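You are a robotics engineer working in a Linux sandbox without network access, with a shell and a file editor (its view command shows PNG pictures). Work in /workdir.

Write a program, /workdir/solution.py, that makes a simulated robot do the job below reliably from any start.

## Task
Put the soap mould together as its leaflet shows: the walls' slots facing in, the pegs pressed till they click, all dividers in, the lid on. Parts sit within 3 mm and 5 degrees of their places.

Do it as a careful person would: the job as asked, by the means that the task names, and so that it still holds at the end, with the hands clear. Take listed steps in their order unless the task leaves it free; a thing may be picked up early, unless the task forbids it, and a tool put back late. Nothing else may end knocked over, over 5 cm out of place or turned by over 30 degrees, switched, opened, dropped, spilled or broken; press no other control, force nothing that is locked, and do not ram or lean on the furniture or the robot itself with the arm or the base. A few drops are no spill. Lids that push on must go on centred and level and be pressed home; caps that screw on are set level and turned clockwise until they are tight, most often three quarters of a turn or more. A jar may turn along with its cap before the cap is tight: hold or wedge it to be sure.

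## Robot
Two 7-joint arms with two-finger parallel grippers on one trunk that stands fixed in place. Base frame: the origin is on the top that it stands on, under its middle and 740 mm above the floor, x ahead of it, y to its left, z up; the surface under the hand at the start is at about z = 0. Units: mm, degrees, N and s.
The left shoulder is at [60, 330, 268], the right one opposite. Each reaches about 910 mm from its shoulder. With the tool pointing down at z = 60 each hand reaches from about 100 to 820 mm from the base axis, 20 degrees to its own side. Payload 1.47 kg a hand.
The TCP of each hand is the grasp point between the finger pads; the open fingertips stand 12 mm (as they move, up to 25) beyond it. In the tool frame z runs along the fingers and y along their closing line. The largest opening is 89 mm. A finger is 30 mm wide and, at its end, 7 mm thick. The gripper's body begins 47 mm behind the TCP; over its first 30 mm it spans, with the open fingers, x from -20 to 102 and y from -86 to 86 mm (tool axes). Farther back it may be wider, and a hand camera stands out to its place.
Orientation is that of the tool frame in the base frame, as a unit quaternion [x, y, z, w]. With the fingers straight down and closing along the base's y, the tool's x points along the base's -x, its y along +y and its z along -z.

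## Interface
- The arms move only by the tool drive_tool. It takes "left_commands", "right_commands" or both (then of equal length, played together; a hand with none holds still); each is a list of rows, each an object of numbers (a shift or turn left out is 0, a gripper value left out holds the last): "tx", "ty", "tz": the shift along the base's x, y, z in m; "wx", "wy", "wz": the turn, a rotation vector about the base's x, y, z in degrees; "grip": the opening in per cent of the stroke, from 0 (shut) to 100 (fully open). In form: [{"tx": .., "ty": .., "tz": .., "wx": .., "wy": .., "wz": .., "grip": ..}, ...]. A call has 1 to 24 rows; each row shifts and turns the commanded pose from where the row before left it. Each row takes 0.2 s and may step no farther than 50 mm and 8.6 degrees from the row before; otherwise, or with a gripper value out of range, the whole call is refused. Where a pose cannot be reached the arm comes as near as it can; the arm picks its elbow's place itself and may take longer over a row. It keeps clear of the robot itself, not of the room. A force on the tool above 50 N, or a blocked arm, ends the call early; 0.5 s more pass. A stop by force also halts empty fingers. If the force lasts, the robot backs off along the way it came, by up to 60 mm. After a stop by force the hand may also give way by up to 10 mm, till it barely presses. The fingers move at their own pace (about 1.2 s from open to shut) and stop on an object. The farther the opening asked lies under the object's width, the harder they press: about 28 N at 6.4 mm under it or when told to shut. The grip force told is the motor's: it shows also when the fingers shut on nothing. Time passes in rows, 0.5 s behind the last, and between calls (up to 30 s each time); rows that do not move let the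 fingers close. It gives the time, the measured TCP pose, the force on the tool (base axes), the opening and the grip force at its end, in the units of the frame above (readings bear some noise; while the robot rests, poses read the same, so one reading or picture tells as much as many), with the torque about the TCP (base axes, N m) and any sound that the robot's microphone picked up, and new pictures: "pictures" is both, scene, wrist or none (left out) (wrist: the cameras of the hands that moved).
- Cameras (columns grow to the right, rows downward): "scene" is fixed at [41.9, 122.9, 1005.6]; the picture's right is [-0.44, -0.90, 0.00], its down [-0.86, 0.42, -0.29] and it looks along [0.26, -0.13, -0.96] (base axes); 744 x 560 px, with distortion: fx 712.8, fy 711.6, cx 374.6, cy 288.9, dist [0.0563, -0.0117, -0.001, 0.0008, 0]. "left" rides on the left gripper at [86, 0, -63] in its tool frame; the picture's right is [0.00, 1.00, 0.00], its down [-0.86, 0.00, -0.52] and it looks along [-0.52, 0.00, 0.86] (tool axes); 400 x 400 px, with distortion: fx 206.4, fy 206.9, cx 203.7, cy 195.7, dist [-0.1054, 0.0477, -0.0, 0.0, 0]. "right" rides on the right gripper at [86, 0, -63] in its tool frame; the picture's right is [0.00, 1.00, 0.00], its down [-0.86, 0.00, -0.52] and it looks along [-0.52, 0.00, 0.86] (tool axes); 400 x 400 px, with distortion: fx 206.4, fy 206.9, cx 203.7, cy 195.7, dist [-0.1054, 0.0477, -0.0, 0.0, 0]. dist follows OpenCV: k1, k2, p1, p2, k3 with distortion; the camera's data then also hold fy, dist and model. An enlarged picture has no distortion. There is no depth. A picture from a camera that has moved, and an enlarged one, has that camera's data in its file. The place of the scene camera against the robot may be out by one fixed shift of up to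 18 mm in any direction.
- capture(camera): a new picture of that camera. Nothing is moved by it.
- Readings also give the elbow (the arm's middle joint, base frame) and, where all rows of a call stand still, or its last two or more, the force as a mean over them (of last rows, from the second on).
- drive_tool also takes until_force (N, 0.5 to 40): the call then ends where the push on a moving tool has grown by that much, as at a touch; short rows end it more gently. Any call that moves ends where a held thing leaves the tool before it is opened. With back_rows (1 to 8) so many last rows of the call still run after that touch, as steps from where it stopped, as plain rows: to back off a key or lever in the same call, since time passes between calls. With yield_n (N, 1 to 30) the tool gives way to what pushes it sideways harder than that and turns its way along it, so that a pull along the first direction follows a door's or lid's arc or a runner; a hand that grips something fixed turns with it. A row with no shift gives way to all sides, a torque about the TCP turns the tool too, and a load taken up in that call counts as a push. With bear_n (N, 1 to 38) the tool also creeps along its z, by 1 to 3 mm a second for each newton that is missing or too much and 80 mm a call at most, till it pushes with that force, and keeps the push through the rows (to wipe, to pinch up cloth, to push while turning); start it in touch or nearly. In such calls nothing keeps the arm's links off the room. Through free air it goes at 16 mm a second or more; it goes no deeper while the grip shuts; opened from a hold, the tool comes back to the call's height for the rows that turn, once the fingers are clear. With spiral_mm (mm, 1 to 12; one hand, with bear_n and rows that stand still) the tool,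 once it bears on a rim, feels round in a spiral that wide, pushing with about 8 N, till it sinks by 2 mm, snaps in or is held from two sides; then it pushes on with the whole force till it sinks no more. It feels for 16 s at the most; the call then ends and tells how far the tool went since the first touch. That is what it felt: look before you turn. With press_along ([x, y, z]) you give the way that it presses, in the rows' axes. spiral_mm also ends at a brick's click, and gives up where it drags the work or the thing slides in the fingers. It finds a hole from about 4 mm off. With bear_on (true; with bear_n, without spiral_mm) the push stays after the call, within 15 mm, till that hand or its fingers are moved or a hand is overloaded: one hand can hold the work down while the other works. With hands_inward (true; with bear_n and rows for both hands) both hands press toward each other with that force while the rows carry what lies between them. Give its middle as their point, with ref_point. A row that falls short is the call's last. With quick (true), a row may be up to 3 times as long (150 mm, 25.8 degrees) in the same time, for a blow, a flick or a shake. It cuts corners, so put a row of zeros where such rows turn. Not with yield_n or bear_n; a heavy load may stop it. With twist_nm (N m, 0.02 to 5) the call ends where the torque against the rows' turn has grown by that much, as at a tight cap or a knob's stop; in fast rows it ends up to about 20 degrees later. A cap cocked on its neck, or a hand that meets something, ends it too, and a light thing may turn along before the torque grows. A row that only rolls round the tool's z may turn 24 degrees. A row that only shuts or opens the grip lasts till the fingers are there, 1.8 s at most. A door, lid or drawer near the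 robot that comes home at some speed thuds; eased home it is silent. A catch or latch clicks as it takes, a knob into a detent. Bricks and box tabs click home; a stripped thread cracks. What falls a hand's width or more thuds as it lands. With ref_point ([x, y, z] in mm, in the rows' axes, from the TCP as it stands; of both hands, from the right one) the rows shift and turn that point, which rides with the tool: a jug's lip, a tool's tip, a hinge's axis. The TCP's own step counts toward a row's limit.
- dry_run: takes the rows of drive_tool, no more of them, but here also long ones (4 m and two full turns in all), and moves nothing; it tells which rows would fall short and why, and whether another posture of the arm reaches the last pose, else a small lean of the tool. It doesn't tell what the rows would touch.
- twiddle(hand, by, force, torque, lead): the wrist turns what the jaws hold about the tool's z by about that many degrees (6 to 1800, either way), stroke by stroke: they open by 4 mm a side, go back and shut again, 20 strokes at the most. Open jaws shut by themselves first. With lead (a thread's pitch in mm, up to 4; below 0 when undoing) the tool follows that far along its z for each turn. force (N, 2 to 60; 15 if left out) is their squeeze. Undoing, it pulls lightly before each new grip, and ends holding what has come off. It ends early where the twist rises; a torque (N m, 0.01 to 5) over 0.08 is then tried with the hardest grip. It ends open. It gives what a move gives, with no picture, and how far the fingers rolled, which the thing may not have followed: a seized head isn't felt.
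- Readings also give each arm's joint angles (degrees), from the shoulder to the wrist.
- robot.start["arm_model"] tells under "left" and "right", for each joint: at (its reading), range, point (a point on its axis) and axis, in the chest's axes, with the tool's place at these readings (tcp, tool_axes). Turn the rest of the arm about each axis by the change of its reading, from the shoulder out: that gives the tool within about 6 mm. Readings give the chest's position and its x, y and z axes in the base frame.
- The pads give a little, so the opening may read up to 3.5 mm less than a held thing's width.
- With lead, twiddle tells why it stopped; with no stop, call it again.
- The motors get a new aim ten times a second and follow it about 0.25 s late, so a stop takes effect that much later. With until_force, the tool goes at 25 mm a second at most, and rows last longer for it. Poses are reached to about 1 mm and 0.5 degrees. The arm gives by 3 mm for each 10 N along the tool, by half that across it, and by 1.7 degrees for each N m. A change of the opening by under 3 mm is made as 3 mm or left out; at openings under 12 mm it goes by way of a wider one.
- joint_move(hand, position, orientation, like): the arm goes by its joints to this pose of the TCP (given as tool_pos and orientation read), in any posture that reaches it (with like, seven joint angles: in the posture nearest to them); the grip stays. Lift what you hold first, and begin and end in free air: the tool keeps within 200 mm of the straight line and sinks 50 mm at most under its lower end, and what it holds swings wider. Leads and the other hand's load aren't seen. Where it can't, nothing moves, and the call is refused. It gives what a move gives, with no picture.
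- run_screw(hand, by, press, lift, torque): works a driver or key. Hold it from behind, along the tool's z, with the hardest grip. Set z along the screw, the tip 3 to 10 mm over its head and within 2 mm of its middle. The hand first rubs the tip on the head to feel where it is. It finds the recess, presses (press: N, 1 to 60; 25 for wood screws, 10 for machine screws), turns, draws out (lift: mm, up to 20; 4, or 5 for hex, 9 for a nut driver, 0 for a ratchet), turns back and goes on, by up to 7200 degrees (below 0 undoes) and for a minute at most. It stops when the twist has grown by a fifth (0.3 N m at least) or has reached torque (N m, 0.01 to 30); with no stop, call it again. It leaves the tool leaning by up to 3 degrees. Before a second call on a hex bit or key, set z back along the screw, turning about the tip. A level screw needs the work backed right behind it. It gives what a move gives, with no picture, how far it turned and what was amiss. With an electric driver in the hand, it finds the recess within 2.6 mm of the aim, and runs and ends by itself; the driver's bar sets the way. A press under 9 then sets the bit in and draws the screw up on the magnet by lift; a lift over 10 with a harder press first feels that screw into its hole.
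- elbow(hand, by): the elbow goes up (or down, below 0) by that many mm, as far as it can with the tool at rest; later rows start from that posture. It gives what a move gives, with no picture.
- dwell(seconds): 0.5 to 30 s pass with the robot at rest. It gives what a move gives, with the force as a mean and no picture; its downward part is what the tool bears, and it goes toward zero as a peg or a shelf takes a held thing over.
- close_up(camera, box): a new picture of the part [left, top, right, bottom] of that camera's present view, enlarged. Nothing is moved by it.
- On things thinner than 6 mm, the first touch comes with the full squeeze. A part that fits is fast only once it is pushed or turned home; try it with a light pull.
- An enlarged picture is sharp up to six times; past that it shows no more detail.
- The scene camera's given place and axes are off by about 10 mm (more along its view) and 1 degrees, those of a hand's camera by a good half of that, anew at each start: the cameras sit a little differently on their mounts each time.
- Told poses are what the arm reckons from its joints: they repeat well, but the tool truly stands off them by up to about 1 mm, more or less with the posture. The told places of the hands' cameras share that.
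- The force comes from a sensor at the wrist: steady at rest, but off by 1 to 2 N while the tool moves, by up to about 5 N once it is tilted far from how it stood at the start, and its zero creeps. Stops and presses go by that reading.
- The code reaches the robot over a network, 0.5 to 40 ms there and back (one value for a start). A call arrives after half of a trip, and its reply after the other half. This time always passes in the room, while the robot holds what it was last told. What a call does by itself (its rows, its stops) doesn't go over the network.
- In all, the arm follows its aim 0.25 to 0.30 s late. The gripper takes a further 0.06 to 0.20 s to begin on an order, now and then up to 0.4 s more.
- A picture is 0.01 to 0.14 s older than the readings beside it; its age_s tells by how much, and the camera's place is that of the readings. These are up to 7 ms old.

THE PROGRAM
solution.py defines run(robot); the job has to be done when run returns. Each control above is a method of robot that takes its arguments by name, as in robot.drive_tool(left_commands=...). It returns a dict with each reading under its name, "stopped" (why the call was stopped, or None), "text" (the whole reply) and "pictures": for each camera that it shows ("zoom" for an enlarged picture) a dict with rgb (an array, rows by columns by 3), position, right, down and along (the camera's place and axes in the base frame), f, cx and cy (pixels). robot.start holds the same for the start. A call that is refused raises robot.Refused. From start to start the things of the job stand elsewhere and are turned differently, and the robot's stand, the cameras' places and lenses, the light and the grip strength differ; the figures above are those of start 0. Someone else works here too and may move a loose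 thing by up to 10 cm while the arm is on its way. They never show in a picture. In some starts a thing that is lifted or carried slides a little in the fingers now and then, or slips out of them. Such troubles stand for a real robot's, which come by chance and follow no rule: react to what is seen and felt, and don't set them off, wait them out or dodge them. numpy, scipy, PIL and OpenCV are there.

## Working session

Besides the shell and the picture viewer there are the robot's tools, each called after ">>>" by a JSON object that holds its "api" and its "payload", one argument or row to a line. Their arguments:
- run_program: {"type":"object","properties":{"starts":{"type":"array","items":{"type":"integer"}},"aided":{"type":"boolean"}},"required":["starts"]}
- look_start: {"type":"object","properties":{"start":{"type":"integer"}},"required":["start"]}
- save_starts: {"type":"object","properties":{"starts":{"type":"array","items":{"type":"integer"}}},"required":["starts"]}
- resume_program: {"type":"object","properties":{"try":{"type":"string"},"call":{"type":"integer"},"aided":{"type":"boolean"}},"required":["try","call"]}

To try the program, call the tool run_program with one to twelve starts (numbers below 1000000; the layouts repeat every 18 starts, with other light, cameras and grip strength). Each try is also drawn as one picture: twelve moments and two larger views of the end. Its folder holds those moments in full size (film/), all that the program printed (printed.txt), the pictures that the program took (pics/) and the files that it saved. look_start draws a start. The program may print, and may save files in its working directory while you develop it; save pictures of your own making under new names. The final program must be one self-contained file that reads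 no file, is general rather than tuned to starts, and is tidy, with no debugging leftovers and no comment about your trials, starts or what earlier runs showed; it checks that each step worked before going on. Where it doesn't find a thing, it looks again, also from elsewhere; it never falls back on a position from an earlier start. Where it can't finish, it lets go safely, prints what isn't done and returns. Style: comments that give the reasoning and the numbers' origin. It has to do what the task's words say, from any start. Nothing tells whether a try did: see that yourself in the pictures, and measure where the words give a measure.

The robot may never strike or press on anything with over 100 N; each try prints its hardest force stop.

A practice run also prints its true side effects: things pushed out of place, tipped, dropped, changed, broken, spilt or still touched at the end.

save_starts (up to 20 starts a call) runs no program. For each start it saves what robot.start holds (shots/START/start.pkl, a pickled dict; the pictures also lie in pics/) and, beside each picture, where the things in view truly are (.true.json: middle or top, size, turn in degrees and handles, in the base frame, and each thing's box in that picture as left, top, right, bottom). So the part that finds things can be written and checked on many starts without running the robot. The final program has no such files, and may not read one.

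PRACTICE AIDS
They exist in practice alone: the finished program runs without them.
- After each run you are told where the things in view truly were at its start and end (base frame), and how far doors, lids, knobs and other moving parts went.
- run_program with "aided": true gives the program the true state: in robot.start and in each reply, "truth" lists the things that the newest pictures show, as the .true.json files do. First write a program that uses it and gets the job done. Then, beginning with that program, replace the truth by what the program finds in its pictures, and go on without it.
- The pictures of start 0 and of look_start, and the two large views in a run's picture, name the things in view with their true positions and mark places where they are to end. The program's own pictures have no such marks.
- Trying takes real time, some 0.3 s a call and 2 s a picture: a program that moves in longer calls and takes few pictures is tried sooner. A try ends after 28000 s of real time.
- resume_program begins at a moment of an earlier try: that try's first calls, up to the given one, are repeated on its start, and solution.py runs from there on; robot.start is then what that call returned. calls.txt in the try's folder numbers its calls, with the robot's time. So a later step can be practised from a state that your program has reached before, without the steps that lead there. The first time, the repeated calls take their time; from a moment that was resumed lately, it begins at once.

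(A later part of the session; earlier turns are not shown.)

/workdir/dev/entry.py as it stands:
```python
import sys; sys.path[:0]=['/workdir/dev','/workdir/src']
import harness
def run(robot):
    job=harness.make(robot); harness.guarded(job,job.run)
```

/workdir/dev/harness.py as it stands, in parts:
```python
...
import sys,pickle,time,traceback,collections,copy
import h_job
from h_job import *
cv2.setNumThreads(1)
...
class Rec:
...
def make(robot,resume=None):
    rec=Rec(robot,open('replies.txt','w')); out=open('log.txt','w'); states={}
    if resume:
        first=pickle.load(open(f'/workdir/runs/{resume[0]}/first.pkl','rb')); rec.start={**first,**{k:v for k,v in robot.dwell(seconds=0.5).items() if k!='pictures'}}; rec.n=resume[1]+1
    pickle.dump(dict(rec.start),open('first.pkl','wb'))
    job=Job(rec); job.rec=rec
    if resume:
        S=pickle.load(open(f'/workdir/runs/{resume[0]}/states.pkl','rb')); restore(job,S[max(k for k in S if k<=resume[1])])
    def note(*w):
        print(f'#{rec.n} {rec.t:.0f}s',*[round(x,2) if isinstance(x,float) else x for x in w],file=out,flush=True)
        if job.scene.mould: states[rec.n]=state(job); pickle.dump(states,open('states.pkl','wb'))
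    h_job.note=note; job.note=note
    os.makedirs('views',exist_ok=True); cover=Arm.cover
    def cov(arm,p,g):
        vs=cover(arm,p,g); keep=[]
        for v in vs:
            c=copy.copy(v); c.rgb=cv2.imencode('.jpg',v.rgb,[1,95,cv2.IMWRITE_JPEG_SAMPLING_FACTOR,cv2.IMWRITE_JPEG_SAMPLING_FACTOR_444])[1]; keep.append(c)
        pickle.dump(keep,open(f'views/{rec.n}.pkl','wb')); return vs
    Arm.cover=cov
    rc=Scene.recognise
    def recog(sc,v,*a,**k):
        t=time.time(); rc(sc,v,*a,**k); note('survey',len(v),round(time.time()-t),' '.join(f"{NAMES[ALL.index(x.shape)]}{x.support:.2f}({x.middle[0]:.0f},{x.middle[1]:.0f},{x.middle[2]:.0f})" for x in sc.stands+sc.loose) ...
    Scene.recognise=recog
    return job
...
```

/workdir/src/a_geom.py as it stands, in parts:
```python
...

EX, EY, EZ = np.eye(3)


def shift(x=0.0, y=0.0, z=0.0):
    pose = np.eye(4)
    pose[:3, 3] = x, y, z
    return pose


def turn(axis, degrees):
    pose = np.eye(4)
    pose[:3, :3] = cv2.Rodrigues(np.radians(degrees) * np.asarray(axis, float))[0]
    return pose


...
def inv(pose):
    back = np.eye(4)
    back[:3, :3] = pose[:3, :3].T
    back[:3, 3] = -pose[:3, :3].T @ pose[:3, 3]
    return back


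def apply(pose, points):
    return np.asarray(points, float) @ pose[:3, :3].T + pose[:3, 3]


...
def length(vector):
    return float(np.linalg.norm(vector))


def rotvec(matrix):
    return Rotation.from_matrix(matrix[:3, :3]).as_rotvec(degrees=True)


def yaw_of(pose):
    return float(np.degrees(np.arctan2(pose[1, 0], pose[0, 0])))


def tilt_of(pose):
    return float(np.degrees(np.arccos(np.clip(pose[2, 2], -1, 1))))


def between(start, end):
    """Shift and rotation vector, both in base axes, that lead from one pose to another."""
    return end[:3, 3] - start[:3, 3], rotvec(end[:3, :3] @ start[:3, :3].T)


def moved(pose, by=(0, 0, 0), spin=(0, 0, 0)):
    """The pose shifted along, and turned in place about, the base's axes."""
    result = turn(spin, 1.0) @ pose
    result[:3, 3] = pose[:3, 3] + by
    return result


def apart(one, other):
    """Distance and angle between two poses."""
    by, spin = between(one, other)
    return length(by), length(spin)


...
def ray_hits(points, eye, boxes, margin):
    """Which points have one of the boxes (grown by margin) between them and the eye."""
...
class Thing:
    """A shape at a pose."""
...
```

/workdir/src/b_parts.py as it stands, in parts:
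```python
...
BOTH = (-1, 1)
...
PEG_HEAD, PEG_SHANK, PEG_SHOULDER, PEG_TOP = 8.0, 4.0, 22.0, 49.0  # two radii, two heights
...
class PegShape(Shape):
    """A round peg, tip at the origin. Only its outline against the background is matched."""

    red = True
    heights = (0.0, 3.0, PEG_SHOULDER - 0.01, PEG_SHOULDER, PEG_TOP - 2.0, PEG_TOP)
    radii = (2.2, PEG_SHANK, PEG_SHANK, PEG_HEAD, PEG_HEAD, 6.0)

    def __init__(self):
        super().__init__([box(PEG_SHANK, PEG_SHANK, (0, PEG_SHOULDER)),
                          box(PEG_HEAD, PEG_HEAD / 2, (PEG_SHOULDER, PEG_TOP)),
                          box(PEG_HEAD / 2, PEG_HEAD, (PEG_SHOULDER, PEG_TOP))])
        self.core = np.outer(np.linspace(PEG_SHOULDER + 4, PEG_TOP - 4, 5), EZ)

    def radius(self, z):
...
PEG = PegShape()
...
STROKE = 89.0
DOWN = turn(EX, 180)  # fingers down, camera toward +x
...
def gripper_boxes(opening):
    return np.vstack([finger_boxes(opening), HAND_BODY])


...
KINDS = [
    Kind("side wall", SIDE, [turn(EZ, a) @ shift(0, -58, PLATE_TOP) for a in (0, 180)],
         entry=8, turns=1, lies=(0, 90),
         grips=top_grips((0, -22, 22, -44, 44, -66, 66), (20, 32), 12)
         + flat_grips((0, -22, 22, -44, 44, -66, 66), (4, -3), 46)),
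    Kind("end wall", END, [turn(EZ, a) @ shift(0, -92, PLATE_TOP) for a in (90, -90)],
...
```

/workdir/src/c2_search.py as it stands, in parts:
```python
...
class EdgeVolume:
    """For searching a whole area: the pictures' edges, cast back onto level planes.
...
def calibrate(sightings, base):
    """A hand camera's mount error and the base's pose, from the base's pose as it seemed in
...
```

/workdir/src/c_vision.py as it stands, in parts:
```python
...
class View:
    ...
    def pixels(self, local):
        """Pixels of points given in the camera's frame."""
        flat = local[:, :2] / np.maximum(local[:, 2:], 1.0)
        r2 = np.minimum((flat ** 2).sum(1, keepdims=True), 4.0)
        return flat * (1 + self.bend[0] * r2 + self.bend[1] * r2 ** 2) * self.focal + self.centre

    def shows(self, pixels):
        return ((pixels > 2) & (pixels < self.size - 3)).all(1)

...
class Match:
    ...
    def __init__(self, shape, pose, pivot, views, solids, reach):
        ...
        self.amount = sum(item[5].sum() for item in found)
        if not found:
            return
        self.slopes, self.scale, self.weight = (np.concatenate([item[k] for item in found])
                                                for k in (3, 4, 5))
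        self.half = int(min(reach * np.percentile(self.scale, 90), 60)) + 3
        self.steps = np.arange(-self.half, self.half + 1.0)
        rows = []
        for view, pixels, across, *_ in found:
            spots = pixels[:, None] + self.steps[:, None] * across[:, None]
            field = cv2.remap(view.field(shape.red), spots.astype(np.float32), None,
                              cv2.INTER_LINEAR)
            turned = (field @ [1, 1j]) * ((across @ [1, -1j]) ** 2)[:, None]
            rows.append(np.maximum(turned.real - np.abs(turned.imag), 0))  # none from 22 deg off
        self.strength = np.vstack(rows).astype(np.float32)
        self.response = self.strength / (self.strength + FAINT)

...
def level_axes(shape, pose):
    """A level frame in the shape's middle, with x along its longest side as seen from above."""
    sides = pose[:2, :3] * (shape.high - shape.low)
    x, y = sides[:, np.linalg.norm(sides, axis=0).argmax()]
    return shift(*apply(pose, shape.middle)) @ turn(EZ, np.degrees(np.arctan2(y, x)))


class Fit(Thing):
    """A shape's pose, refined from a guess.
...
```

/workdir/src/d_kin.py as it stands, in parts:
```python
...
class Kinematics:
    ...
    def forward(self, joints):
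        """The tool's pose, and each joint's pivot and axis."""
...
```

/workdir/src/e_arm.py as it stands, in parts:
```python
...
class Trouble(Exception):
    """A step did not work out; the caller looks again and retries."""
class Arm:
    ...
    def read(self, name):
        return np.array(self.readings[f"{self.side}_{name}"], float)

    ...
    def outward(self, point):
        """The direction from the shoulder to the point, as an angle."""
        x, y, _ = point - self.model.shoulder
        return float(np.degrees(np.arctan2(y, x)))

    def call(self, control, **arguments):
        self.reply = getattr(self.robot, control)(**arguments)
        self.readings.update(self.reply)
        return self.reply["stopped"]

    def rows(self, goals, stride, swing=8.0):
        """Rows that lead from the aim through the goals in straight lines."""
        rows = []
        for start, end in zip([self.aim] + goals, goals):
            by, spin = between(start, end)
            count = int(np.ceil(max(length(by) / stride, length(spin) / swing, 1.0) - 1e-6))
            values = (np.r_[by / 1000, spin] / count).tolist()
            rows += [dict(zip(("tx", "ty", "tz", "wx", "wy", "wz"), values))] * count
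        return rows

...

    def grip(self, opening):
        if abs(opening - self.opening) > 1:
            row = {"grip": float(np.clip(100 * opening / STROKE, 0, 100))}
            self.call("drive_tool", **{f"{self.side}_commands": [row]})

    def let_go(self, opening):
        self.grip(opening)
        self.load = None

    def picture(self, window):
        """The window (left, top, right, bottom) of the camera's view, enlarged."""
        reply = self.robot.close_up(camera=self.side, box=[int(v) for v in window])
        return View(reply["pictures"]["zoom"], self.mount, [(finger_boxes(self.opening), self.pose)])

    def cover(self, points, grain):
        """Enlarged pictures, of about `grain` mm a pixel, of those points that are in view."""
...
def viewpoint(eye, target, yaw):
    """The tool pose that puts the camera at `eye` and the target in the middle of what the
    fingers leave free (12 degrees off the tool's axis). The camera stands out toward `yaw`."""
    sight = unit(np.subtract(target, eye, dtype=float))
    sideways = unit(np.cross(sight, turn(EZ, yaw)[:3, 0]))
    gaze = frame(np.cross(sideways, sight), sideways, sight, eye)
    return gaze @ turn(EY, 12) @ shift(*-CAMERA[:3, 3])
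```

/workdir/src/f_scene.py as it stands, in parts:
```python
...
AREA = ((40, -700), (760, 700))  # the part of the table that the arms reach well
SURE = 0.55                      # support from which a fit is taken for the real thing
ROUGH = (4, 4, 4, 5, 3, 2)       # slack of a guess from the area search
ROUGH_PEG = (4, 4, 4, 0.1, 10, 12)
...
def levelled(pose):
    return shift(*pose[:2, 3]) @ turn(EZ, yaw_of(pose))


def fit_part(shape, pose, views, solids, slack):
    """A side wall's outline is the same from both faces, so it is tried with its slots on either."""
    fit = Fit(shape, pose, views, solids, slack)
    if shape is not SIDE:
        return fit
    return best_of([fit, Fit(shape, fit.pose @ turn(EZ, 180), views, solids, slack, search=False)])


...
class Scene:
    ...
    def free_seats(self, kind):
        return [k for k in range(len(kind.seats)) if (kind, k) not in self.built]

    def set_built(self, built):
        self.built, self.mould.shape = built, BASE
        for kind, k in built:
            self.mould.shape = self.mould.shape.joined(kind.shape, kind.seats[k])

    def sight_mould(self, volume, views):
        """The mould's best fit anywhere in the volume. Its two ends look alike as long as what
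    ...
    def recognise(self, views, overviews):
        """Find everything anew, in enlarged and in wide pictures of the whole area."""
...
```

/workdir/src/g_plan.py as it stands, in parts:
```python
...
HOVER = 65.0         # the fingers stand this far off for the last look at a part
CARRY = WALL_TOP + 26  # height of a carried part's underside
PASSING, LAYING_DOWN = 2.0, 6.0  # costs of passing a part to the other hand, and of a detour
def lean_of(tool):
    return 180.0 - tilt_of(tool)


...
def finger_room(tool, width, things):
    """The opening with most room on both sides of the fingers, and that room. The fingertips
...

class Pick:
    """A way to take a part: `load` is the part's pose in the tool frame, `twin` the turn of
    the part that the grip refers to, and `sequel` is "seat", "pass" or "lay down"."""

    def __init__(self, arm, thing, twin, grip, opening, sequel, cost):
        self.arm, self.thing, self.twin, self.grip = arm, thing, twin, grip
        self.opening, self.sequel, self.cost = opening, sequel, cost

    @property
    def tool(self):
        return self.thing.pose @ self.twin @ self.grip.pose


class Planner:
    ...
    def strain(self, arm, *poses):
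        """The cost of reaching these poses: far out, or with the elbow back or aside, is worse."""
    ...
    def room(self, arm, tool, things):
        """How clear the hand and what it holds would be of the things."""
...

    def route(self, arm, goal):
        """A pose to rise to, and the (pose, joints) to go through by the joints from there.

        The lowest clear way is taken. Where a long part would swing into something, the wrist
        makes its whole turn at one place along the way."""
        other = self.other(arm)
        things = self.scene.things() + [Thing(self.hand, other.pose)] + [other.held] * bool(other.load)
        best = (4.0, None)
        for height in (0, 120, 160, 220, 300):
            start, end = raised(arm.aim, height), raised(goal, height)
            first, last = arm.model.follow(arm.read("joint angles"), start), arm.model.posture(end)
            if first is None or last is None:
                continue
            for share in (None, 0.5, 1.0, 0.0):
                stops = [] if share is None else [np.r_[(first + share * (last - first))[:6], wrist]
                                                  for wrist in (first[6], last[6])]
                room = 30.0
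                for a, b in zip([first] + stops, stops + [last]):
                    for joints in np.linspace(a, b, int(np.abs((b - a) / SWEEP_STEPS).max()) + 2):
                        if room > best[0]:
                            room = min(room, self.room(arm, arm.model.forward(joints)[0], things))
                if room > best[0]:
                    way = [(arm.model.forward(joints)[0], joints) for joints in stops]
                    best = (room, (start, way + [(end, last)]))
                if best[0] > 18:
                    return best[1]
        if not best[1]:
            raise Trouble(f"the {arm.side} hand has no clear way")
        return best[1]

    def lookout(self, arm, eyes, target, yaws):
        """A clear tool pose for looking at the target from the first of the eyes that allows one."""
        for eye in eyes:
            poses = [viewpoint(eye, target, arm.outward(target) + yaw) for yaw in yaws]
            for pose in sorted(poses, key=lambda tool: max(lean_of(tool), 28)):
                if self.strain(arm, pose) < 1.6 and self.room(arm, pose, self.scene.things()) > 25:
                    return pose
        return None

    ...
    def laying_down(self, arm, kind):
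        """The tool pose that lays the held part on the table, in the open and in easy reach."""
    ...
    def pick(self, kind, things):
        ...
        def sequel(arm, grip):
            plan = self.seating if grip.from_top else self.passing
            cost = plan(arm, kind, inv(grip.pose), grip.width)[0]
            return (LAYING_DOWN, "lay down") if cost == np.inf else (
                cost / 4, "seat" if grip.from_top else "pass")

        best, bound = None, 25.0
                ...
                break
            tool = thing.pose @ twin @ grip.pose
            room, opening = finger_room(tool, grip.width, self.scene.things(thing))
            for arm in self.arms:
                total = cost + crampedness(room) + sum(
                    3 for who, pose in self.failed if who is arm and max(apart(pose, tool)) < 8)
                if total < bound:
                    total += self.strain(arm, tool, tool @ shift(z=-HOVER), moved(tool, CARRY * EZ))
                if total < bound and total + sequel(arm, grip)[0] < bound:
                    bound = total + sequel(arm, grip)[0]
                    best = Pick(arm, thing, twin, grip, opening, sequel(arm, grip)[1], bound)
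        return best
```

View /workdir/dev/a.png

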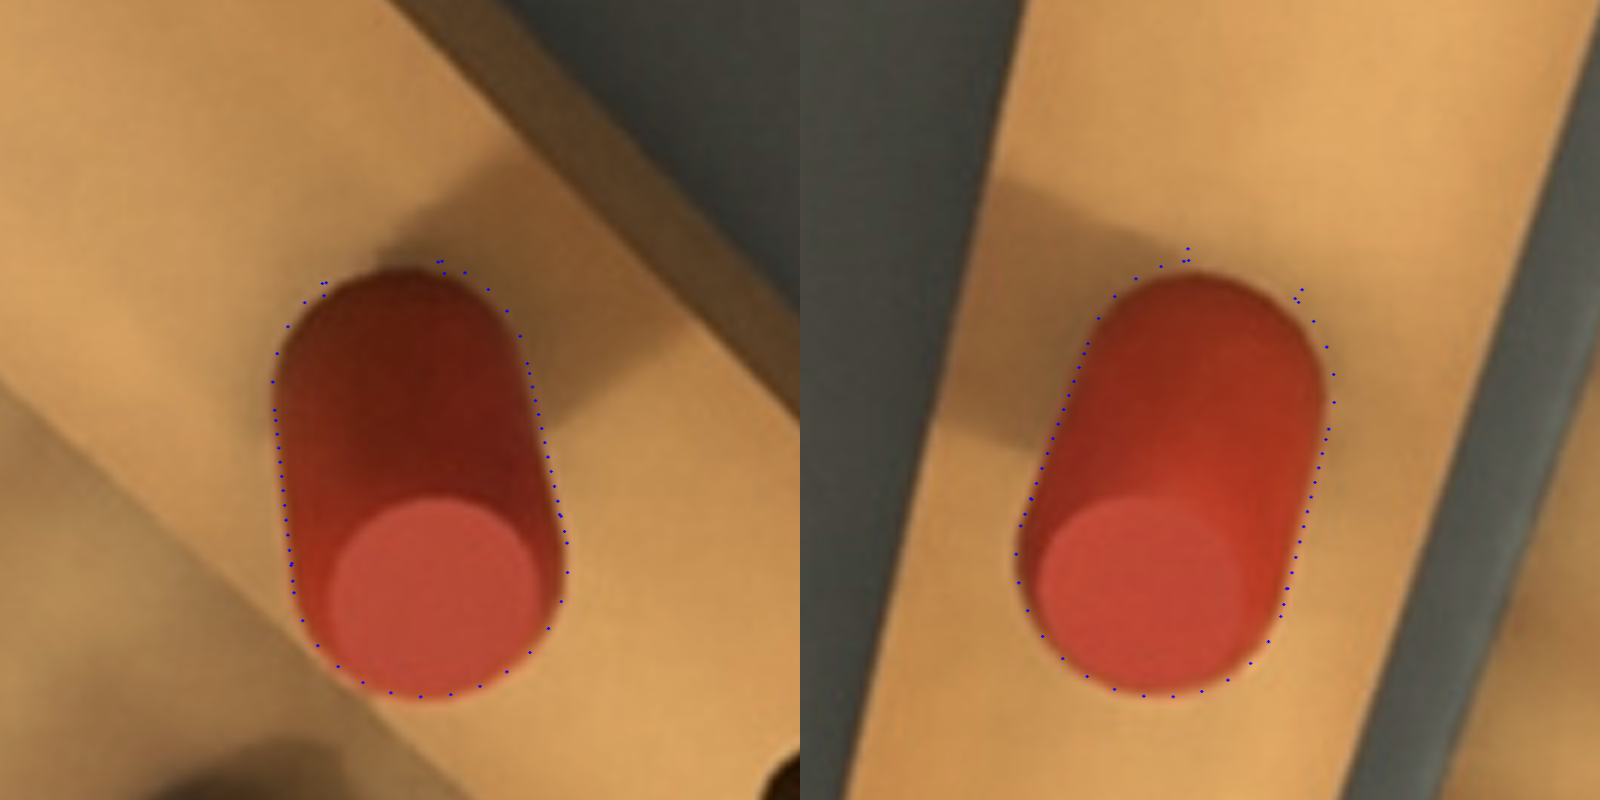

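```bash
cd /workdir && python - <<'E'
import re
def sub(path,a,b,n=1):
    s=open(path).read(); assert s.count(a)>=1,(path,a); open(path,'w').write(s.replace(a,b) if n==0 else s.replace(a,b,n))
sub('src/b_parts.py',"PEG_HEAD, PEG_HEAD, 6.0)","PEG_HEAD, PEG_HEAD, 6.4)")
sub('src/c_vision.py','''        for view, pixels, across, *_ in found:
            spots = pixels[:, None] + self.steps[:, None] * across[:, None]
            field = cv2.remap(view.field(shape.red), spots.astype(np.float32), None,
                              cv2.INTER_LINEAR)
''','''        for view, pixels, across, _, scale, _ in found:
            spots = (pixels[:, None] + self.steps[:, None] * across[:, None]).astype(np.float32)
            # From close by a peg's plain edges count too: in the hand's shadow it shows no hue.
            field = sum(cv2.remap(view.field(red), spots, None, cv2.INTER_LINEAR)
                        for red in {shape.red, shape.red and scale.mean() < 2.2})
''')
s=open('src/e_arm.py').read()
a=s.index('    def rows(self'); b=s.index('    def grip(self')
s=s[:a]+'''    def rows(self, goals, stride):
        """Rows that lead from the aim through the goals in straight lines."""
        rows = []
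        for start, end in zip([self.aim] + goals, goals):
            by, spin = between(start, end)
            count = int(np.ceil(max(length(by) / stride, length(spin) / 8.0, 1.0) - 1e-6))
            values = (np.r_[by / 1000, spin] / count).tolist()
            rows += [dict(zip(("tx", "ty", "tz", "wx", "wy", "wz"), values))] * count
        return rows

    def drive(self, goal, stride=30.0, **options):
        """Go straight to the goal at `stride` mm a row. Returns why the move stopped, or None."""
        rows, (by, spin) = self.rows([goal], stride), between(self.aim, goal)
        for first in range(0, len(rows), 24):
            commands = {f"{self.side}_commands": rows[first:first + 24]}
            stopped = self.call("drive_tool", **commands, **options)
            if stopped:  # the aim stays on the line, as far along as the tool got
                share = np.clip(between(self.aim, self.pose)[0] @ by / max(by @ by, 1.0), 0, 1)
                self.aim = moved(self.aim, share * by, share * spin)
                return stopped
        self.aim = goal
        return None

    def move(self, goal, stride=30.0):
        """Go through free air."""
        stopped = self.drive(goal, stride)
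        if stopped or apart(self.pose, goal)[0] > 6:
            self.aim = self.pose
            raise Trouble(f"the {self.side} hand did not get through: {stopped}")

    def feel(self, goal, stride=2.0):
        """Go slowly until the goal or a touch. The sensor errs by up to 2 N while moving."""
        return self.drive(goal, stride, until_force=3.5)

    def bear(self, force, **options):
        """Press down with this force."""
        self.call("drive_tool", **{f"{self.side}_commands": [{"tz": 0.0}] * 4}, bear_n=force,
                  press_along=[0, 0, -1], **options)
        self.aim = self.pose

    def can_drive(self, *goals):
        reply = self.robot.dry_run(**{f"{self.side}_commands": self.rows(list(goals), 25.0)})
        return "fall short" not in reply["text"]

    def jump(self, goal, joints):
        """Go to the pose by the joints, in the posture nearest to these angles; free air only.
        A wide swing that the robot refuses is made in halves."""
        try:
            stopped = self.call("joint_move", hand=self.side, position=goal[:3, 3].tolist(),
                                orientation=Rotation.from_matrix(goal[:3, :3]).as_quat().tolist(),
                                like=joints.tolist())
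        except self.robot.Refused as refusal:
            halfway = (self.read("joint angles") + joints) / 2
            if np.abs(joints - halfway).max() < 15:
                raise Trouble(f"the {self.side} arm cannot get there: {refusal}") from None
            self.jump(self.model.forward(halfway)[0], halfway)
            self.jump(goal, joints)
            return
        self.aim = self.pose if stopped else goal
        if stopped:
            raise Trouble(f"the {self.side} arm stopped on its way: {stopped}")

'''+s[b:]
s=s.replace('''    @property
    def held(self):''','''    def grips(self, width):
        """Whether the fingers rest on something that wide; their pads give by up to 3.5 mm."""
        return max(width - 4.5, 1.5) < self.opening < width + 2

    @property
    def held(self):''')
open('src/e_arm.py','w').write(s)

s=open('src/g_plan.py').read()
a=s.index('class Pick:'); b=s.index('    @property\n    def tool')
s=s[:a]+'''class Pick:
    """A way to take a part; `twin` is the turn of the part that the grip refers to."""

    def __init__(self, arm, thing, twin, grip, opening):
        self.arm, self.thing, self.twin, self.grip, self.opening = arm, thing, twin, grip, opening

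'''+s[b:]
s=s.replace('''            cost = plan(arm, kind, inv(grip.pose), grip.width)[0]
            return (LAYING_DOWN, "lay down") if cost == np.inf else (
                cost / 4, "seat" if grip.from_top else "pass")
''','''            return min(plan(arm, kind, inv(grip.pose), grip.width)[0] / 4, LAYING_DOWN)
''')
s=s.replace('''                if total < bound and total + sequel(arm, grip)[0] < bound:
                    bound = total + sequel(arm, grip)[0]
                    best = Pick(arm, thing, twin, grip, opening, sequel(arm, grip)[1], bound)
''','''                if total < bound and total + sequel(arm, grip) < bound:
                    best, bound = Pick(arm, thing, twin, grip, opening), total + sequel(arm, grip)
        note("  plan", round(bound, 1))
''')
s=s.replace('''    def route(self, arm, goal):''','''    def obstacles(self, arm):
        other = self.other(arm)
        return self.scene.things() + [Thing(self.hand, other.pose)] + [other.held] * bool(other.load)

    def route(self, arm, goal):''')
s=s.replace('''        other = self.other(arm)
        things = self.scene.things() + [Thing(self.hand, other.pose)] + [other.held] * bool(other.load)
        best = (4.0, None)''','''        things, best = self.obstacles(arm), (4.0, None)''')
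open('src/g_plan.py','w').write(s)
sub('src/a_geom.py','''EX, EY, EZ = np.eye(3)
''','''EX, EY, EZ = np.eye(3)
''')
E
cat > src/h_job.py <<'E'
from g_plan import *
# ---------------------------------------------------------------------------
# The job.
# ---------------------------------------------------------------------------

# Camera places for looking over the left half of the table, as (eye, target, the way the camera
# stands out); the right half mirrors them. A second survey uses the second pair, and so on.
STATIONS = ((((480, 500, 440), (380, 330, 0), 50), ((230, 170, 440), (350, 260, 0), 180)),
            (((250, 560, 440), (350, 380, 0), 130), ((430, 110, 440), (390, 250, 0), -110)))
# Slack of a part between the fingers (tool axes): it can only slide and turn on the pads.
SNUG, SLID = (1.5, 0.6, 1.0, 0.3, 1.0, 0.3), (6, 0.6, 5, 0.3, 6, 0.3)
PATIENCE = 10  # setbacks in a row after which the job is given up


def grid(xs, ys, z=20):
    return np.array([(x, y, z) for x in np.linspace(*xs, 13) for y in np.linspace(*ys, 13)])


class Job:
    def __init__(self, robot):
        readings = dict(robot.start)
        self.arms = [Arm(robot, side, readings) for side in ("left", "right")]
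        self.scene = Scene()
        self.planner = Planner(self.scene, self.arms)
        self.uncalibrated = list(self.arms)
        self.surveys = 0
        self.surveyed = False  # whether all has gone as expected since the last survey
        self.tries = 0         # how often the part in hand has been tried as it is held

    # --- moving about ---

    def go(self, arm, goal):
        start, way = self.planner.route(arm, goal)
        if start[2, 3] > arm.aim[2, 3] + 1:
            arm.move(start)
        for pose, joints in way:
            arm.jump(pose, joints)
        if arm.aim[2, 3] > goal[2, 3] + 0.1:
            arm.move(goal)

    def park(self, arm):
        """Out to its own side, where it leaves the whole table to the other arm."""
        aside = shift(190, 580 * arm.sign, 320) @ turn(EZ, 40 * arm.sign) @ DOWN
        if apart(arm.aim, aside)[0] > 5:
            self.go(arm, aside)

    def travel(self, arm, goal):
        self.park(self.planner.other(arm))
        self.go(arm, goal)

    def lift(self, arm):
        """Draw the held part straight up, slowly while it may still rub on its neighbours."""
        for height, stride in ((35, 8.0), (CARRY, 20.0)):
            rise = height - arm.held.points[:, 2].min()
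            if rise > 3:
                arm.move(moved(arm.aim, rise * EZ), stride)

    # --- looking ---

    def look_from(self, arm, eyes, points, grain):
        pose = self.planner.lookout(arm, eyes, points.mean(0))
        if pose is None:
            return []
        self.travel(arm, pose)
        return arm.cover(points, grain)

    def find_mould(self, arms):
        """Search around where it was, or at first in the middle of the table. A hand that holds
        a part stays lower."""
        mould = self.scene.mould
        middle = np.array([*(mould.middle[:2] if mould else (330, 50)), 0])
        for arm, (x, y) in itertools.product(arms, ((-30, 10), (50, -130), (50, 130))):
            views = self.look_from(arm, [middle + (x, y, 340 if arm.load else 480)],
                                   middle + grid((-230, 230), (-270, 270)), 0.9)
            fit = self.scene.sight_mould(EdgeVolume(views, AREA, red=False), views)
            note("find mould", round(fit.support, 2), fit.middle, yaw_of(fit.pose))
            if fit.support > 0.6:
                self.scene.mould = Thing(fit.shape, levelled(fit.pose))
                return
        raise Trouble("the mould is not to be seen")

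    def calibrate_camera(self, arm):
        """Look at the base from both sides, and with the wrist turned both ways."""
        mould, sightings = self.scene.mould, []
        above = shift(*mould.middle[:2], 250) @ turn(EZ, arm.outward(mould.middle))
        for aside, yaw in ((130, 0), (-20, 120), (20, -120), (-130, 0)):
            poses = (above @ shift(-back, aside) @ turn(EZ, yaw) @ DOWN for back in (40, 90, 140))
            self.travel(arm, min(poses, key=lambda pose: max(self.planner.strain(arm, pose), 2)))
            views = arm.cover(mould.points, 1.0)
            around = mould.middle[:2] + [[-40], [40]]
            fit = self.scene.sight_mould(EdgeVolume(views, around, red=False), views)
            sightings += [(view, fit.pose) for view in views]
        mount, pose, misfit = calibrate(sightings, mould.pose)
        note("calib", arm.side, mount[:3, 3], rotvec(mount), pose[:2, 3], yaw_of(pose), misfit)
        if misfit > 1.0:
            self.scene.mould = None
            raise Trouble("the pictures of the base do not agree")
        arm.mount[:], mould.pose = mount, pose

    def survey(self):
        """Look over the whole table and find everything on it."""
        views, overviews = [], []
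        for arm in self.arms:
            arm.grip(STROKE)
            mirror = np.array([1, arm.sign, 1])
            for eye, target, yaw in STATIONS[self.surveys % len(STATIONS)]:
                self.travel(arm, viewpoint(eye * mirror, target * mirror, yaw * arm.sign))
                views += arm.cover(grid((100, 660), (20, 620)) * mirror, 0.8)
                overviews.append(arm.picture([0, 0, *arm.lens.size]))
        self.surveys, self.surveyed = self.surveys + 1, True
        self.scene.recognise(views, overviews)

    def look_around(self, thing):
        """Close pictures of a thing from both of its sides, from where most of it shows."""
        arm = min(self.arms, key=lambda arm: abs(length(thing.middle - arm.model.shoulder) - 480)
                  + length(thing.middle - arm.pose[:3, 3]) / 4)
        axes, views = level_axes(thing.shape, thing.pose), []
        points, solids = thing.points[::5], self.scene.solids(thing)

        def hidden(eye):
            hits = [ray_hits(apply(inv(pose), points), apply(inv(pose), eye), boxes, -1.0)
                    for boxes, pose in solids]
            return round(3 * np.any(hits, axis=0).mean())

        for side in BOTH:
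            eyes = [apply(axes @ turn(EZ, side * angle), (out, 0, 230))
                    for out in (110, 50) for angle in (90, 55, 125, 15, 165)]
            views += (self.look_from(arm, sorted(eyes, key=hidden), thing.points, 0.35)
                      or self.look_from(self.planner.other(arm), eyes, thing.points, 0.35))
        return views

    def inspect(self, thing):
        fit = fit_part(thing.shape, thing.pose, self.look_around(thing), self.scene.solids(thing),
                       ROUGH_PEG if thing.shape is PEG else ROUGH)
        note("  inspect", round(fit.support, 2), fit.middle, fit.middle - thing.middle, round(tilt_of(fit.pose), 1))
        if fit.support < SURE:
            raise Trouble("it is not where it was")
        thing.pose = fit.pose

    def see_load(self, arm, views):
        """Measure how the part sits between the fingers."""
        held, pads = arm.held, arm.pose @ shift(z=15)
        snug = Fit(held.shape, held.pose, views, [], SNUG, pads)
        slid = Fit(held.shape, held.pose, views, [], SLID, pads)
        fit = slid if slid.support > snug.support + 0.02 else snug
        note("  load", round(snug.support, 2), round(slid.support, 2), round(fit.amount), *between(arm.load.pose, inv(arm.pose) @ fit.pose))
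        if fit.support < 0.45 or not arm.grips(arm.width):
            raise Trouble("it does not sit in the fingers as it should")
        arm.load.pose = inv(arm.pose) @ fit.pose

    def see_mould(self, views, solids, slack):
        """The mould's pose as these pictures show it. It is not levelled: the camera's own small
        errors then cancel against those of a part in the same pictures."""
        mould = self.scene.mould
        fit = Fit(mould.shape, mould.pose, views, self.scene.solids(mould) + solids,
                  (slack, slack, 0.7, 0.2, 0.2, slack / 2))
        note("  mould", round(fit.support, 2), round(fit.amount), *between(mould.pose, fit.pose))
        if fit.support < 0.5:
            raise Trouble("the mould is not where it was")
        mould.pose = levelled(fit.pose)
        return fit.pose

    # --- taking hold ---

    def choose(self, kind):
        things = [thing for thing in self.scene.loose if thing.shape is kind.shape]
        if not things:
            raise Trouble("it is not to be seen")
        first = self.planner.pick(kind, things)
        thing = first.thing if first else things[self.surveys % len(things)]
        self.inspect(thing)
        pick = self.planner.pick(kind, [thing])
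        if not pick:
            raise Trouble("the fingers have no room to take it")
        note("  pick", pick.arm.side, "lean", round(lean_of(pick.tool)), pick.opening, pick.grip.pose[:3, 3])
        return pick

    def close_on(self, arm, shape, grip, planned):
        """Shut the fingers on a part that was to be taken with the tool at `planned`."""
        arm.grip(max(grip.width - 10, 0))
        note("  grip", arm.opening, grip.width, arm.read("ft_force"), arm.read("gripper_force"))
        if not arm.grips(grip.width):
            raise Trouble("the fingers did not close on it")
        x, _, z = apply(inv(arm.pose), planned[:3, 3])
        arm.load, arm.width = Thing(shape, shift(x, 0, z) @ inv(grip.pose)), grip.width
        self.tries = 0

    def take(self, pick):
        arm, thing = pick.arm, pick.thing
        self.planner.failed.append((arm, pick.tool))
        arm.grip(pick.opening)
        self.travel(arm, pick.tool @ shift(z=-HOVER))
        fit = Fit(thing.shape, thing.pose, arm.cover(thing.points, 0.3), self.scene.solids(thing),
                  (3, 3, 0.4, 0.3, 0.3, 2))
        note("  hover", round(fit.support, 2), *between(thing.pose, fit.pose))
        if fit.support < SURE:
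            raise Trouble("it is not where it was")
        thing.pose = fit.pose
        if not arm.can_drive(pick.tool, moved(pick.tool, CARRY * EZ)):
            raise Trouble("the arm cannot reach it that way")
        arm.move(pick.tool @ shift(z=-40))
        if not arm.feel(pick.tool @ shift(z=-6), stride=5.0):
            arm.feel(pick.tool)
        note("  down", *between(pick.tool, arm.pose), bool(arm.reply["stopped"]))
        if apart(arm.pose, pick.tool)[0] > 3.5:
            raise Trouble("the fingers met something on their way")
        self.close_on(arm, thing.shape, pick.grip, pick.tool)
        self.scene.loose.remove(thing)
        self.lift(arm)
        self.see_load(arm, arm.cover(arm.held.points, 0.3))
        self.planner.failed.pop()

    def pass_over(self, giver, kind, pose, twin, grip):
        """Hand the part to the other hand, which takes it from its top."""
        taker = self.planner.other(giver)
        taker.grip(grip.width + 14)
        self.travel(giver, pose @ inv(giver.load.pose))
        self.go(taker, pose @ twin @ grip.pose @ shift(z=-100))
        taker.move(pose @ twin @ grip.pose @ shift(z=-45))
        views = taker.cover(giver.held.points, 0.25)
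        for view in views:
            view.blockers.append((gripper_boxes(giver.width), giver.pose))
        self.see_load(giver, views + giver.cover(giver.held.points, 0.25))
        # The two arms disagree by a millimetre or two, so the taker's own picture decides.
        fit = Fit(kind.shape, giver.held.pose, views, [], (1.5, 1.5, 1.5, 0.3, 0.3, 0.3))
        note("  pass", round(fit.support, 2), *between(giver.held.pose, fit.pose))
        tool = fit.pose @ twin @ grip.pose
        taker.move(tool @ shift(z=-35))
        taker.feel(tool, stride=4.0)
        note("  in", *between(tool, taker.pose), taker.reply["stopped"])
        if apart(taker.pose, tool)[0] > 3.5:
            raise Trouble("the other hand did not get to it")
        self.close_on(taker, kind.shape, grip, tool)
        giver.let_go(giver.width + 14)
        giver.move(giver.aim @ shift(z=-80), stride=15.0)

    def lay_down(self, arm, kind):
        tool = self.planner.laying_down(arm, kind)
        self.travel(arm, moved(tool, 25 * EZ))
        arm.feel(moved(tool, -6 * EZ))
        note("  laid", arm.held.middle, *between(tool, arm.pose))
        self.scene.loose.append(arm.held)
        arm.let_go(arm.width + 14)
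        arm.move(arm.aim @ shift(z=-HOVER))

    # --- building ---

    def lower(self, arm, kind, goal):
        """Lower the held part into its guides. Where it rubs, a light push helps it on; where it
        stands on a rim, the hand feels round in ever wider spirals."""
        arm.feel(moved(goal, -3 * EZ))
        for search in ({}, {"spiral_mm": 1.5}, {"spiral_mm": 2.5}, {"spiral_mm": 4.0}, None):
            note("  lower", *between(goal, arm.pose), arm.read("ft_force"), extra(arm))
            if arm.pose[2, 3] < goal[2, 3] + (12 if kind.shape is PEG else 2.0):
                return
            if search is None or not arm.grips(arm.width):
                raise Trouble("it does not go in")
            arm.bear(7.0, **search)

    def seat(self, arm, kind, number, seat):
        goal = self.scene.mould.pose @ seat @ inv(arm.load.pose)
        self.travel(arm, moved(goal, (CARRY - seat[2, 3]) * EZ))
        for slack, height in ((5.0, 12), (1.5, 4)):
            views = arm.cover(np.vstack([self.scene.mould.points, arm.held.points]), 0.3)
            self.see_load(arm, views)
            goal = self.see_mould(views, [arm.held.solid], slack) @ seat @ inv(arm.load.pose)
            arm.move(moved(goal, (kind.entry + height) * EZ), stride=8.0)
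        self.lower(arm, kind, goal)
        if kind.shape is PEG:
            for force in (10.0, 20.0, 30.0, 38.0):
                arm.bear(force)
                note("  press", force, *between(goal, arm.pose), arm.read("ft_force"), extra(arm))
                if "click" in arm.reply["text"]:
                    break
        arm.let_go(finger_room(arm.pose, arm.width, self.scene.things())[1])
        arm.move(arm.aim @ shift(z=-HOVER), stride=15.0)
        self.check_seat(arm, kind, seat)
        self.scene.set_built(self.scene.built + [(kind, number)])

    def check_seat(self, arm, kind, seat):
        """See that the part is in its place; in doubt, look from both sides."""
        thing = Thing(kind.shape, self.scene.mould.pose @ seat)
        for look in (lambda: arm.cover(self.scene.mould.points, 0.4), lambda: self.look_around(thing)):
            views = look()
            thing.pose = self.see_mould(views, [thing.solid], 3.0) @ seat
            fit = Fit(kind.shape, thing.pose, views, self.scene.solids(), (1, 1, 3, 2, 2, 1))
            note("  check", round(fit.support, 2), round(fit.amount), *between(thing.pose, fit.pose))
            distance, angle = apart(thing.pose, fit.pose)
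            if fit.support > 0.5 and distance < 2.5 and angle < 4:
                return
        raise Trouble("it does not sit in its place")

    def advance(self, kind):
        """Take the next step with a part of this kind, as things now stand."""
        if not self.scene.mould:
            self.find_mould(self.arms)
        while self.uncalibrated:
            self.calibrate_camera(self.uncalibrated[0])
            self.uncalibrated.pop(0)
        arm = next((arm for arm in self.arms if arm.load), None)
        if not arm:
            if not self.surveyed:
                self.survey()
            note(kind.name)
            return self.take(self.choose(kind))
        self.tries += 1
        if self.tries > 3:
            return self.lay_down(arm, kind)
        if self.tries > 1:
            self.see_load(arm, arm.cover(arm.held.points, 0.3))
            self.find_mould([arm])
        for plan, act in ((self.planner.seating, self.seat), (self.planner.passing, self.pass_over)):
            cost, *way = plan(arm, kind, arm.load.pose, arm.width)
            if cost < np.inf:
                return act(arm, kind, *way)
        return self.lay_down(arm, kind)

    def recover(self):
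        """After a setback, bring the hands into free air with what they still hold."""
        self.surveyed = False
        for arm in self.arms:
            if not arm.grips(arm.width):
                arm.load = None
        for arm in sorted(self.arms, key=lambda arm: bool(arm.load)):
            if arm.load:
                self.lift(arm)
            elif self.planner.room(arm, arm.pose, self.planner.obstacles(arm)) < 25:
                if arm.read("gripper_force") > 5:
                    arm.grip(arm.opening + 10)
                arm.move(arm.aim @ shift(z=-HOVER), stride=15.0)

    def run(self):
        setbacks = 0
        for kind in KINDS:
            while self.scene.free_seats(kind):
                done = len(self.scene.built)
                try:
                    self.advance(kind)
                except Trouble as trouble:
                    print(f"{kind.name}: {trouble}")
                    note("TROUBLE", trouble)
                    setbacks += 1
                    if setbacks > PATIENCE:
                        return
                    self.recover()
                setbacks *= done == len(self.scene.built)
        for arm in self.arms:
            self.park(arm)
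        note("DONE")


def run(robot):
    Job(robot).run()
E
python - <<'E'
def sub(path,a,b,n=1):
    s=open(path).read(); assert s.count(a)>=1,(path,a); open(path,'w').write(s.replace(a,b) if n==0 else s.replace(a,b,n))
sub('/workdir/src/g_plan.py','def lookout(self, arm, eyes, target, yaws):','def lookout(self, arm, eyes, target):')
sub('/workdir/src/g_plan.py','arm.outward(target) + yaw) for yaw in yaws]','arm.outward(target) + yaw)\n                     for yaw in (0, -60, 60, -120, 120)]')
sub('/workdir/dev/harness.py','import h_job\n','''import builtins
builtins.note=lambda *w:None
builtins.extra=lambda arm:[l for l in arm.reply['text'].split('\\n') if not l.startswith(('time','left_','right_','chest','left joints','right joints')) and 'as much as was asked' not in l]
import h_job
''')
sub('/workdir/dev/harness.py','h_job.note=note;','builtins.note=note;')
sub('/workdir/dev/entry.py','    job=harness.make','    harness.h_job.PATIENCE=2\n    job=harness.make')
E
cat > /workdir/dev/edit.py <<'E'
def sub(path,a,b,n=1):
    path='/workdir/'+path; s=open(path).read(); assert s.count(a)>=1,(path,a); open(path,'w').write(s.replace(a,b) if n==0 else s.replace(a,b,n))
def span(path,a,b,new):
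    path='/workdir/'+path; s=open(path).read(); i=s.index(a); j=s.index(b,i+1) if b else len(s); open(path,'w').write(s[:i]+new+s[j:])
E
cd /workdir && cp dev/entry.py solution.py && python -c "import solution"
```

```text
(no output)
```

>>> {"api": "run_program", "payload": {
  "starts": [1,3],
  "aided": true
}}

```text
start 1: the program ran to its end; ended at 491 s after 474 calls; force stops 0; side effects: mould peg2 is still touched; picture: runs/012_start1/film.png
truly, at the start (base frame, mm): soap mould base middle [350.0, 124.0, 12.0], turned 176.0 degrees; pale side wall middle [264.0, 399.0, 32.0], turned -91.0 degrees; pale side wall middle [314.0, 398.0, 32.0], turned -91.0 degrees; long divider middle [362.0, 397.0, 25.0], turned -91.0 degrees; short divider middle [403.0, 396.0, 25.0], turned -91.0 degrees; short divider middle [445.0, 395.0, 25.0], turned -91.0 degrees; short divider middle [487.0, 394.0, 25.0], turned -91.0 degrees; dark end wall middle [258.0, -150.0, 32.0], turned -90.0 degrees; dark end wall middle [330.0, -150.0, 32.0], turned -90.0 degrees; mould lid middle [457.0, -180.0, 26.0], turned -90.0 degrees; red locking peg middle [168.0, -286.0, 8.0], turned -94.0 degrees; red locking peg middle [291.0, -268.0, 38.0], turned -90.0 degrees; red locking peg middle [336.0, -321.0, 8.0], turned -111.0 degrees; red locking peg middle [425.0, -341.0, 8.0], turned -131.0 degrees; mould parts board middle [375.0, -180.0, 18.0], turned -90.0 degrees; soap mould leaflet middle [637.0, 106.0, 133.0], turned -90.0 degrees
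truly, at the end (base frame, mm): soap mould base middle [348.0, 122.0, 12.0], turned 178.0 degrees; pale side wall middle [346.0, 64.0, 39.0], turned -2.0 degrees; pale side wall middle [351.0, 180.0, 39.0], turned 178.0 degrees; long divider middle [361.0, 397.0, 25.0], turned -91.0 degrees; short divider middle [403.0, 396.0, 25.0], turned -91.0 degrees; short divider middle [445.0, 395.0, 25.0], turned -91.0 degrees; short divider middle [487.0, 394.0, 25.0], turned -91.0 degrees; dark end wall middle [241.0, 125.0, 39.0], turned -92.0 degrees; dark end wall middle [456.0, 118.0, 39.0], turned 88.0 degrees; mould lid middle [457.0, -180.0, 26.0], turned -90.0 degrees; red locking peg middle [168.0, -286.0, 8.0], turned -94.0 degrees; red locking peg middle [313.0, -277.0, 111.0], turned -174.0 degrees; red locking peg middle [465.0, 143.0, 29.0], turned -119.0 degrees; mould parts board middle [375.0, -180.0, 18.0], turned -90.0 degrees; divider rack middle [373.0, 397.0, 10.0], turned -91.0 degrees
truly, parts that move: pink tart box lid turns from 90 (shut) to 0 (open) degrees: 0 at the start, 0 to 0 on the way, 0 at the end
side wall: the fingers have no room to take it
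peg: the right hand did not get through: None
peg: the left hand did not get through: None
peg: the right arm cannot get there: it found no way there; nothing moved
real 790 cpu 98

start 3: the program ran to its end; ended at 35 s after 26 calls; force stops 0; side effects: none; picture: runs/012_start3/film.png
truly, at the start (base frame, mm): soap mould base middle [321.0, 111.0, 12.0], turned 170.0 degrees; pale side wall middle [248.0, 393.0, 32.0], turned -86.0 degrees; pale side wall middle [298.0, 396.0, 32.0], turned -86.0 degrees; long divider middle [346.0, 400.0, 25.0], turned -86.0 degrees; short divider middle [388.0, 402.0, 25.0], turned -86.0 degrees; short divider middle [430.0, 405.0, 25.0], turned -86.0 degrees; short divider middle [472.0, 408.0, 25.0], turned -86.0 degrees; dark end wall middle [258.0, -150.0, 32.0], turned -90.0 degrees; dark end wall middle [330.0, -150.0, 32.0], turned -90.0 degrees; mould lid middle [457.0, -180.0, 26.0], turned -90.0 degrees; red locking peg middle [166.0, -276.0, 8.0], turned -161.0 degrees; red locking peg middle [232.0, -327.0, 8.0], turned -120.0 degrees; red locking peg middle [332.0, -268.0, 38.0], turned -90.0 degrees; red locking peg middle [474.0, -46.0, 8.0], turned 81.0 degrees; divider rack middle [358.0, 400.0, 10.0], turned -86.0 degrees; mould parts board middle [375.0, -180.0, 18.0], turned -90.0 degrees
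truly, at the end (base frame, mm): soap mould base middle [321.0, 111.0, 12.0], turned 170.0 degrees; pale side wall middle [248.0, 393.0, 32.0], turned -86.0 degrees; pale side wall middle [298.0, 396.0, 32.0], turned -86.0 degrees; long divider middle [346.0, 400.0, 25.0], turned -86.0 degrees; short divider middle [388.0, 402.0, 25.0], turned -86.0 degrees; short divider middle [430.0, 405.0, 25.0], turned -86.0 degrees; short divider middle [472.0, 408.0, 25.0], turned -86.0 degrees; dark end wall middle [258.0, -150.0, 32.0], turned -90.0 degrees; dark end wall middle [330.0, -150.0, 32.0], turned -90.0 degrees; mould lid middle [457.0, -180.0, 26.0], turned -90.0 degrees; red locking peg middle [166.0, -276.0, 8.0], turned -161.0 degrees; red locking peg middle [232.0, -327.0, 8.0], turned -120.0 degrees; red locking peg middle [474.0, -46.0, 8.0], turned 81.0 degrees; soap mould leaflet middle [630.0, 100.0, 133.0], turned -90.0 degrees; mould parts board middle [375.0, -180.0, 18.0], turned -90.0 degrees; divider rack middle [358.0, 400.0, 10.0], turned -86.0 degrees
side wall: the right arm cannot get there: it found no way there; nothing moved
side wall: the right arm cannot get there: it found no way there; nothing moved
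side wall: the right arm cannot get there: it found no way there; nothing moved
real 36 cpu 3
```

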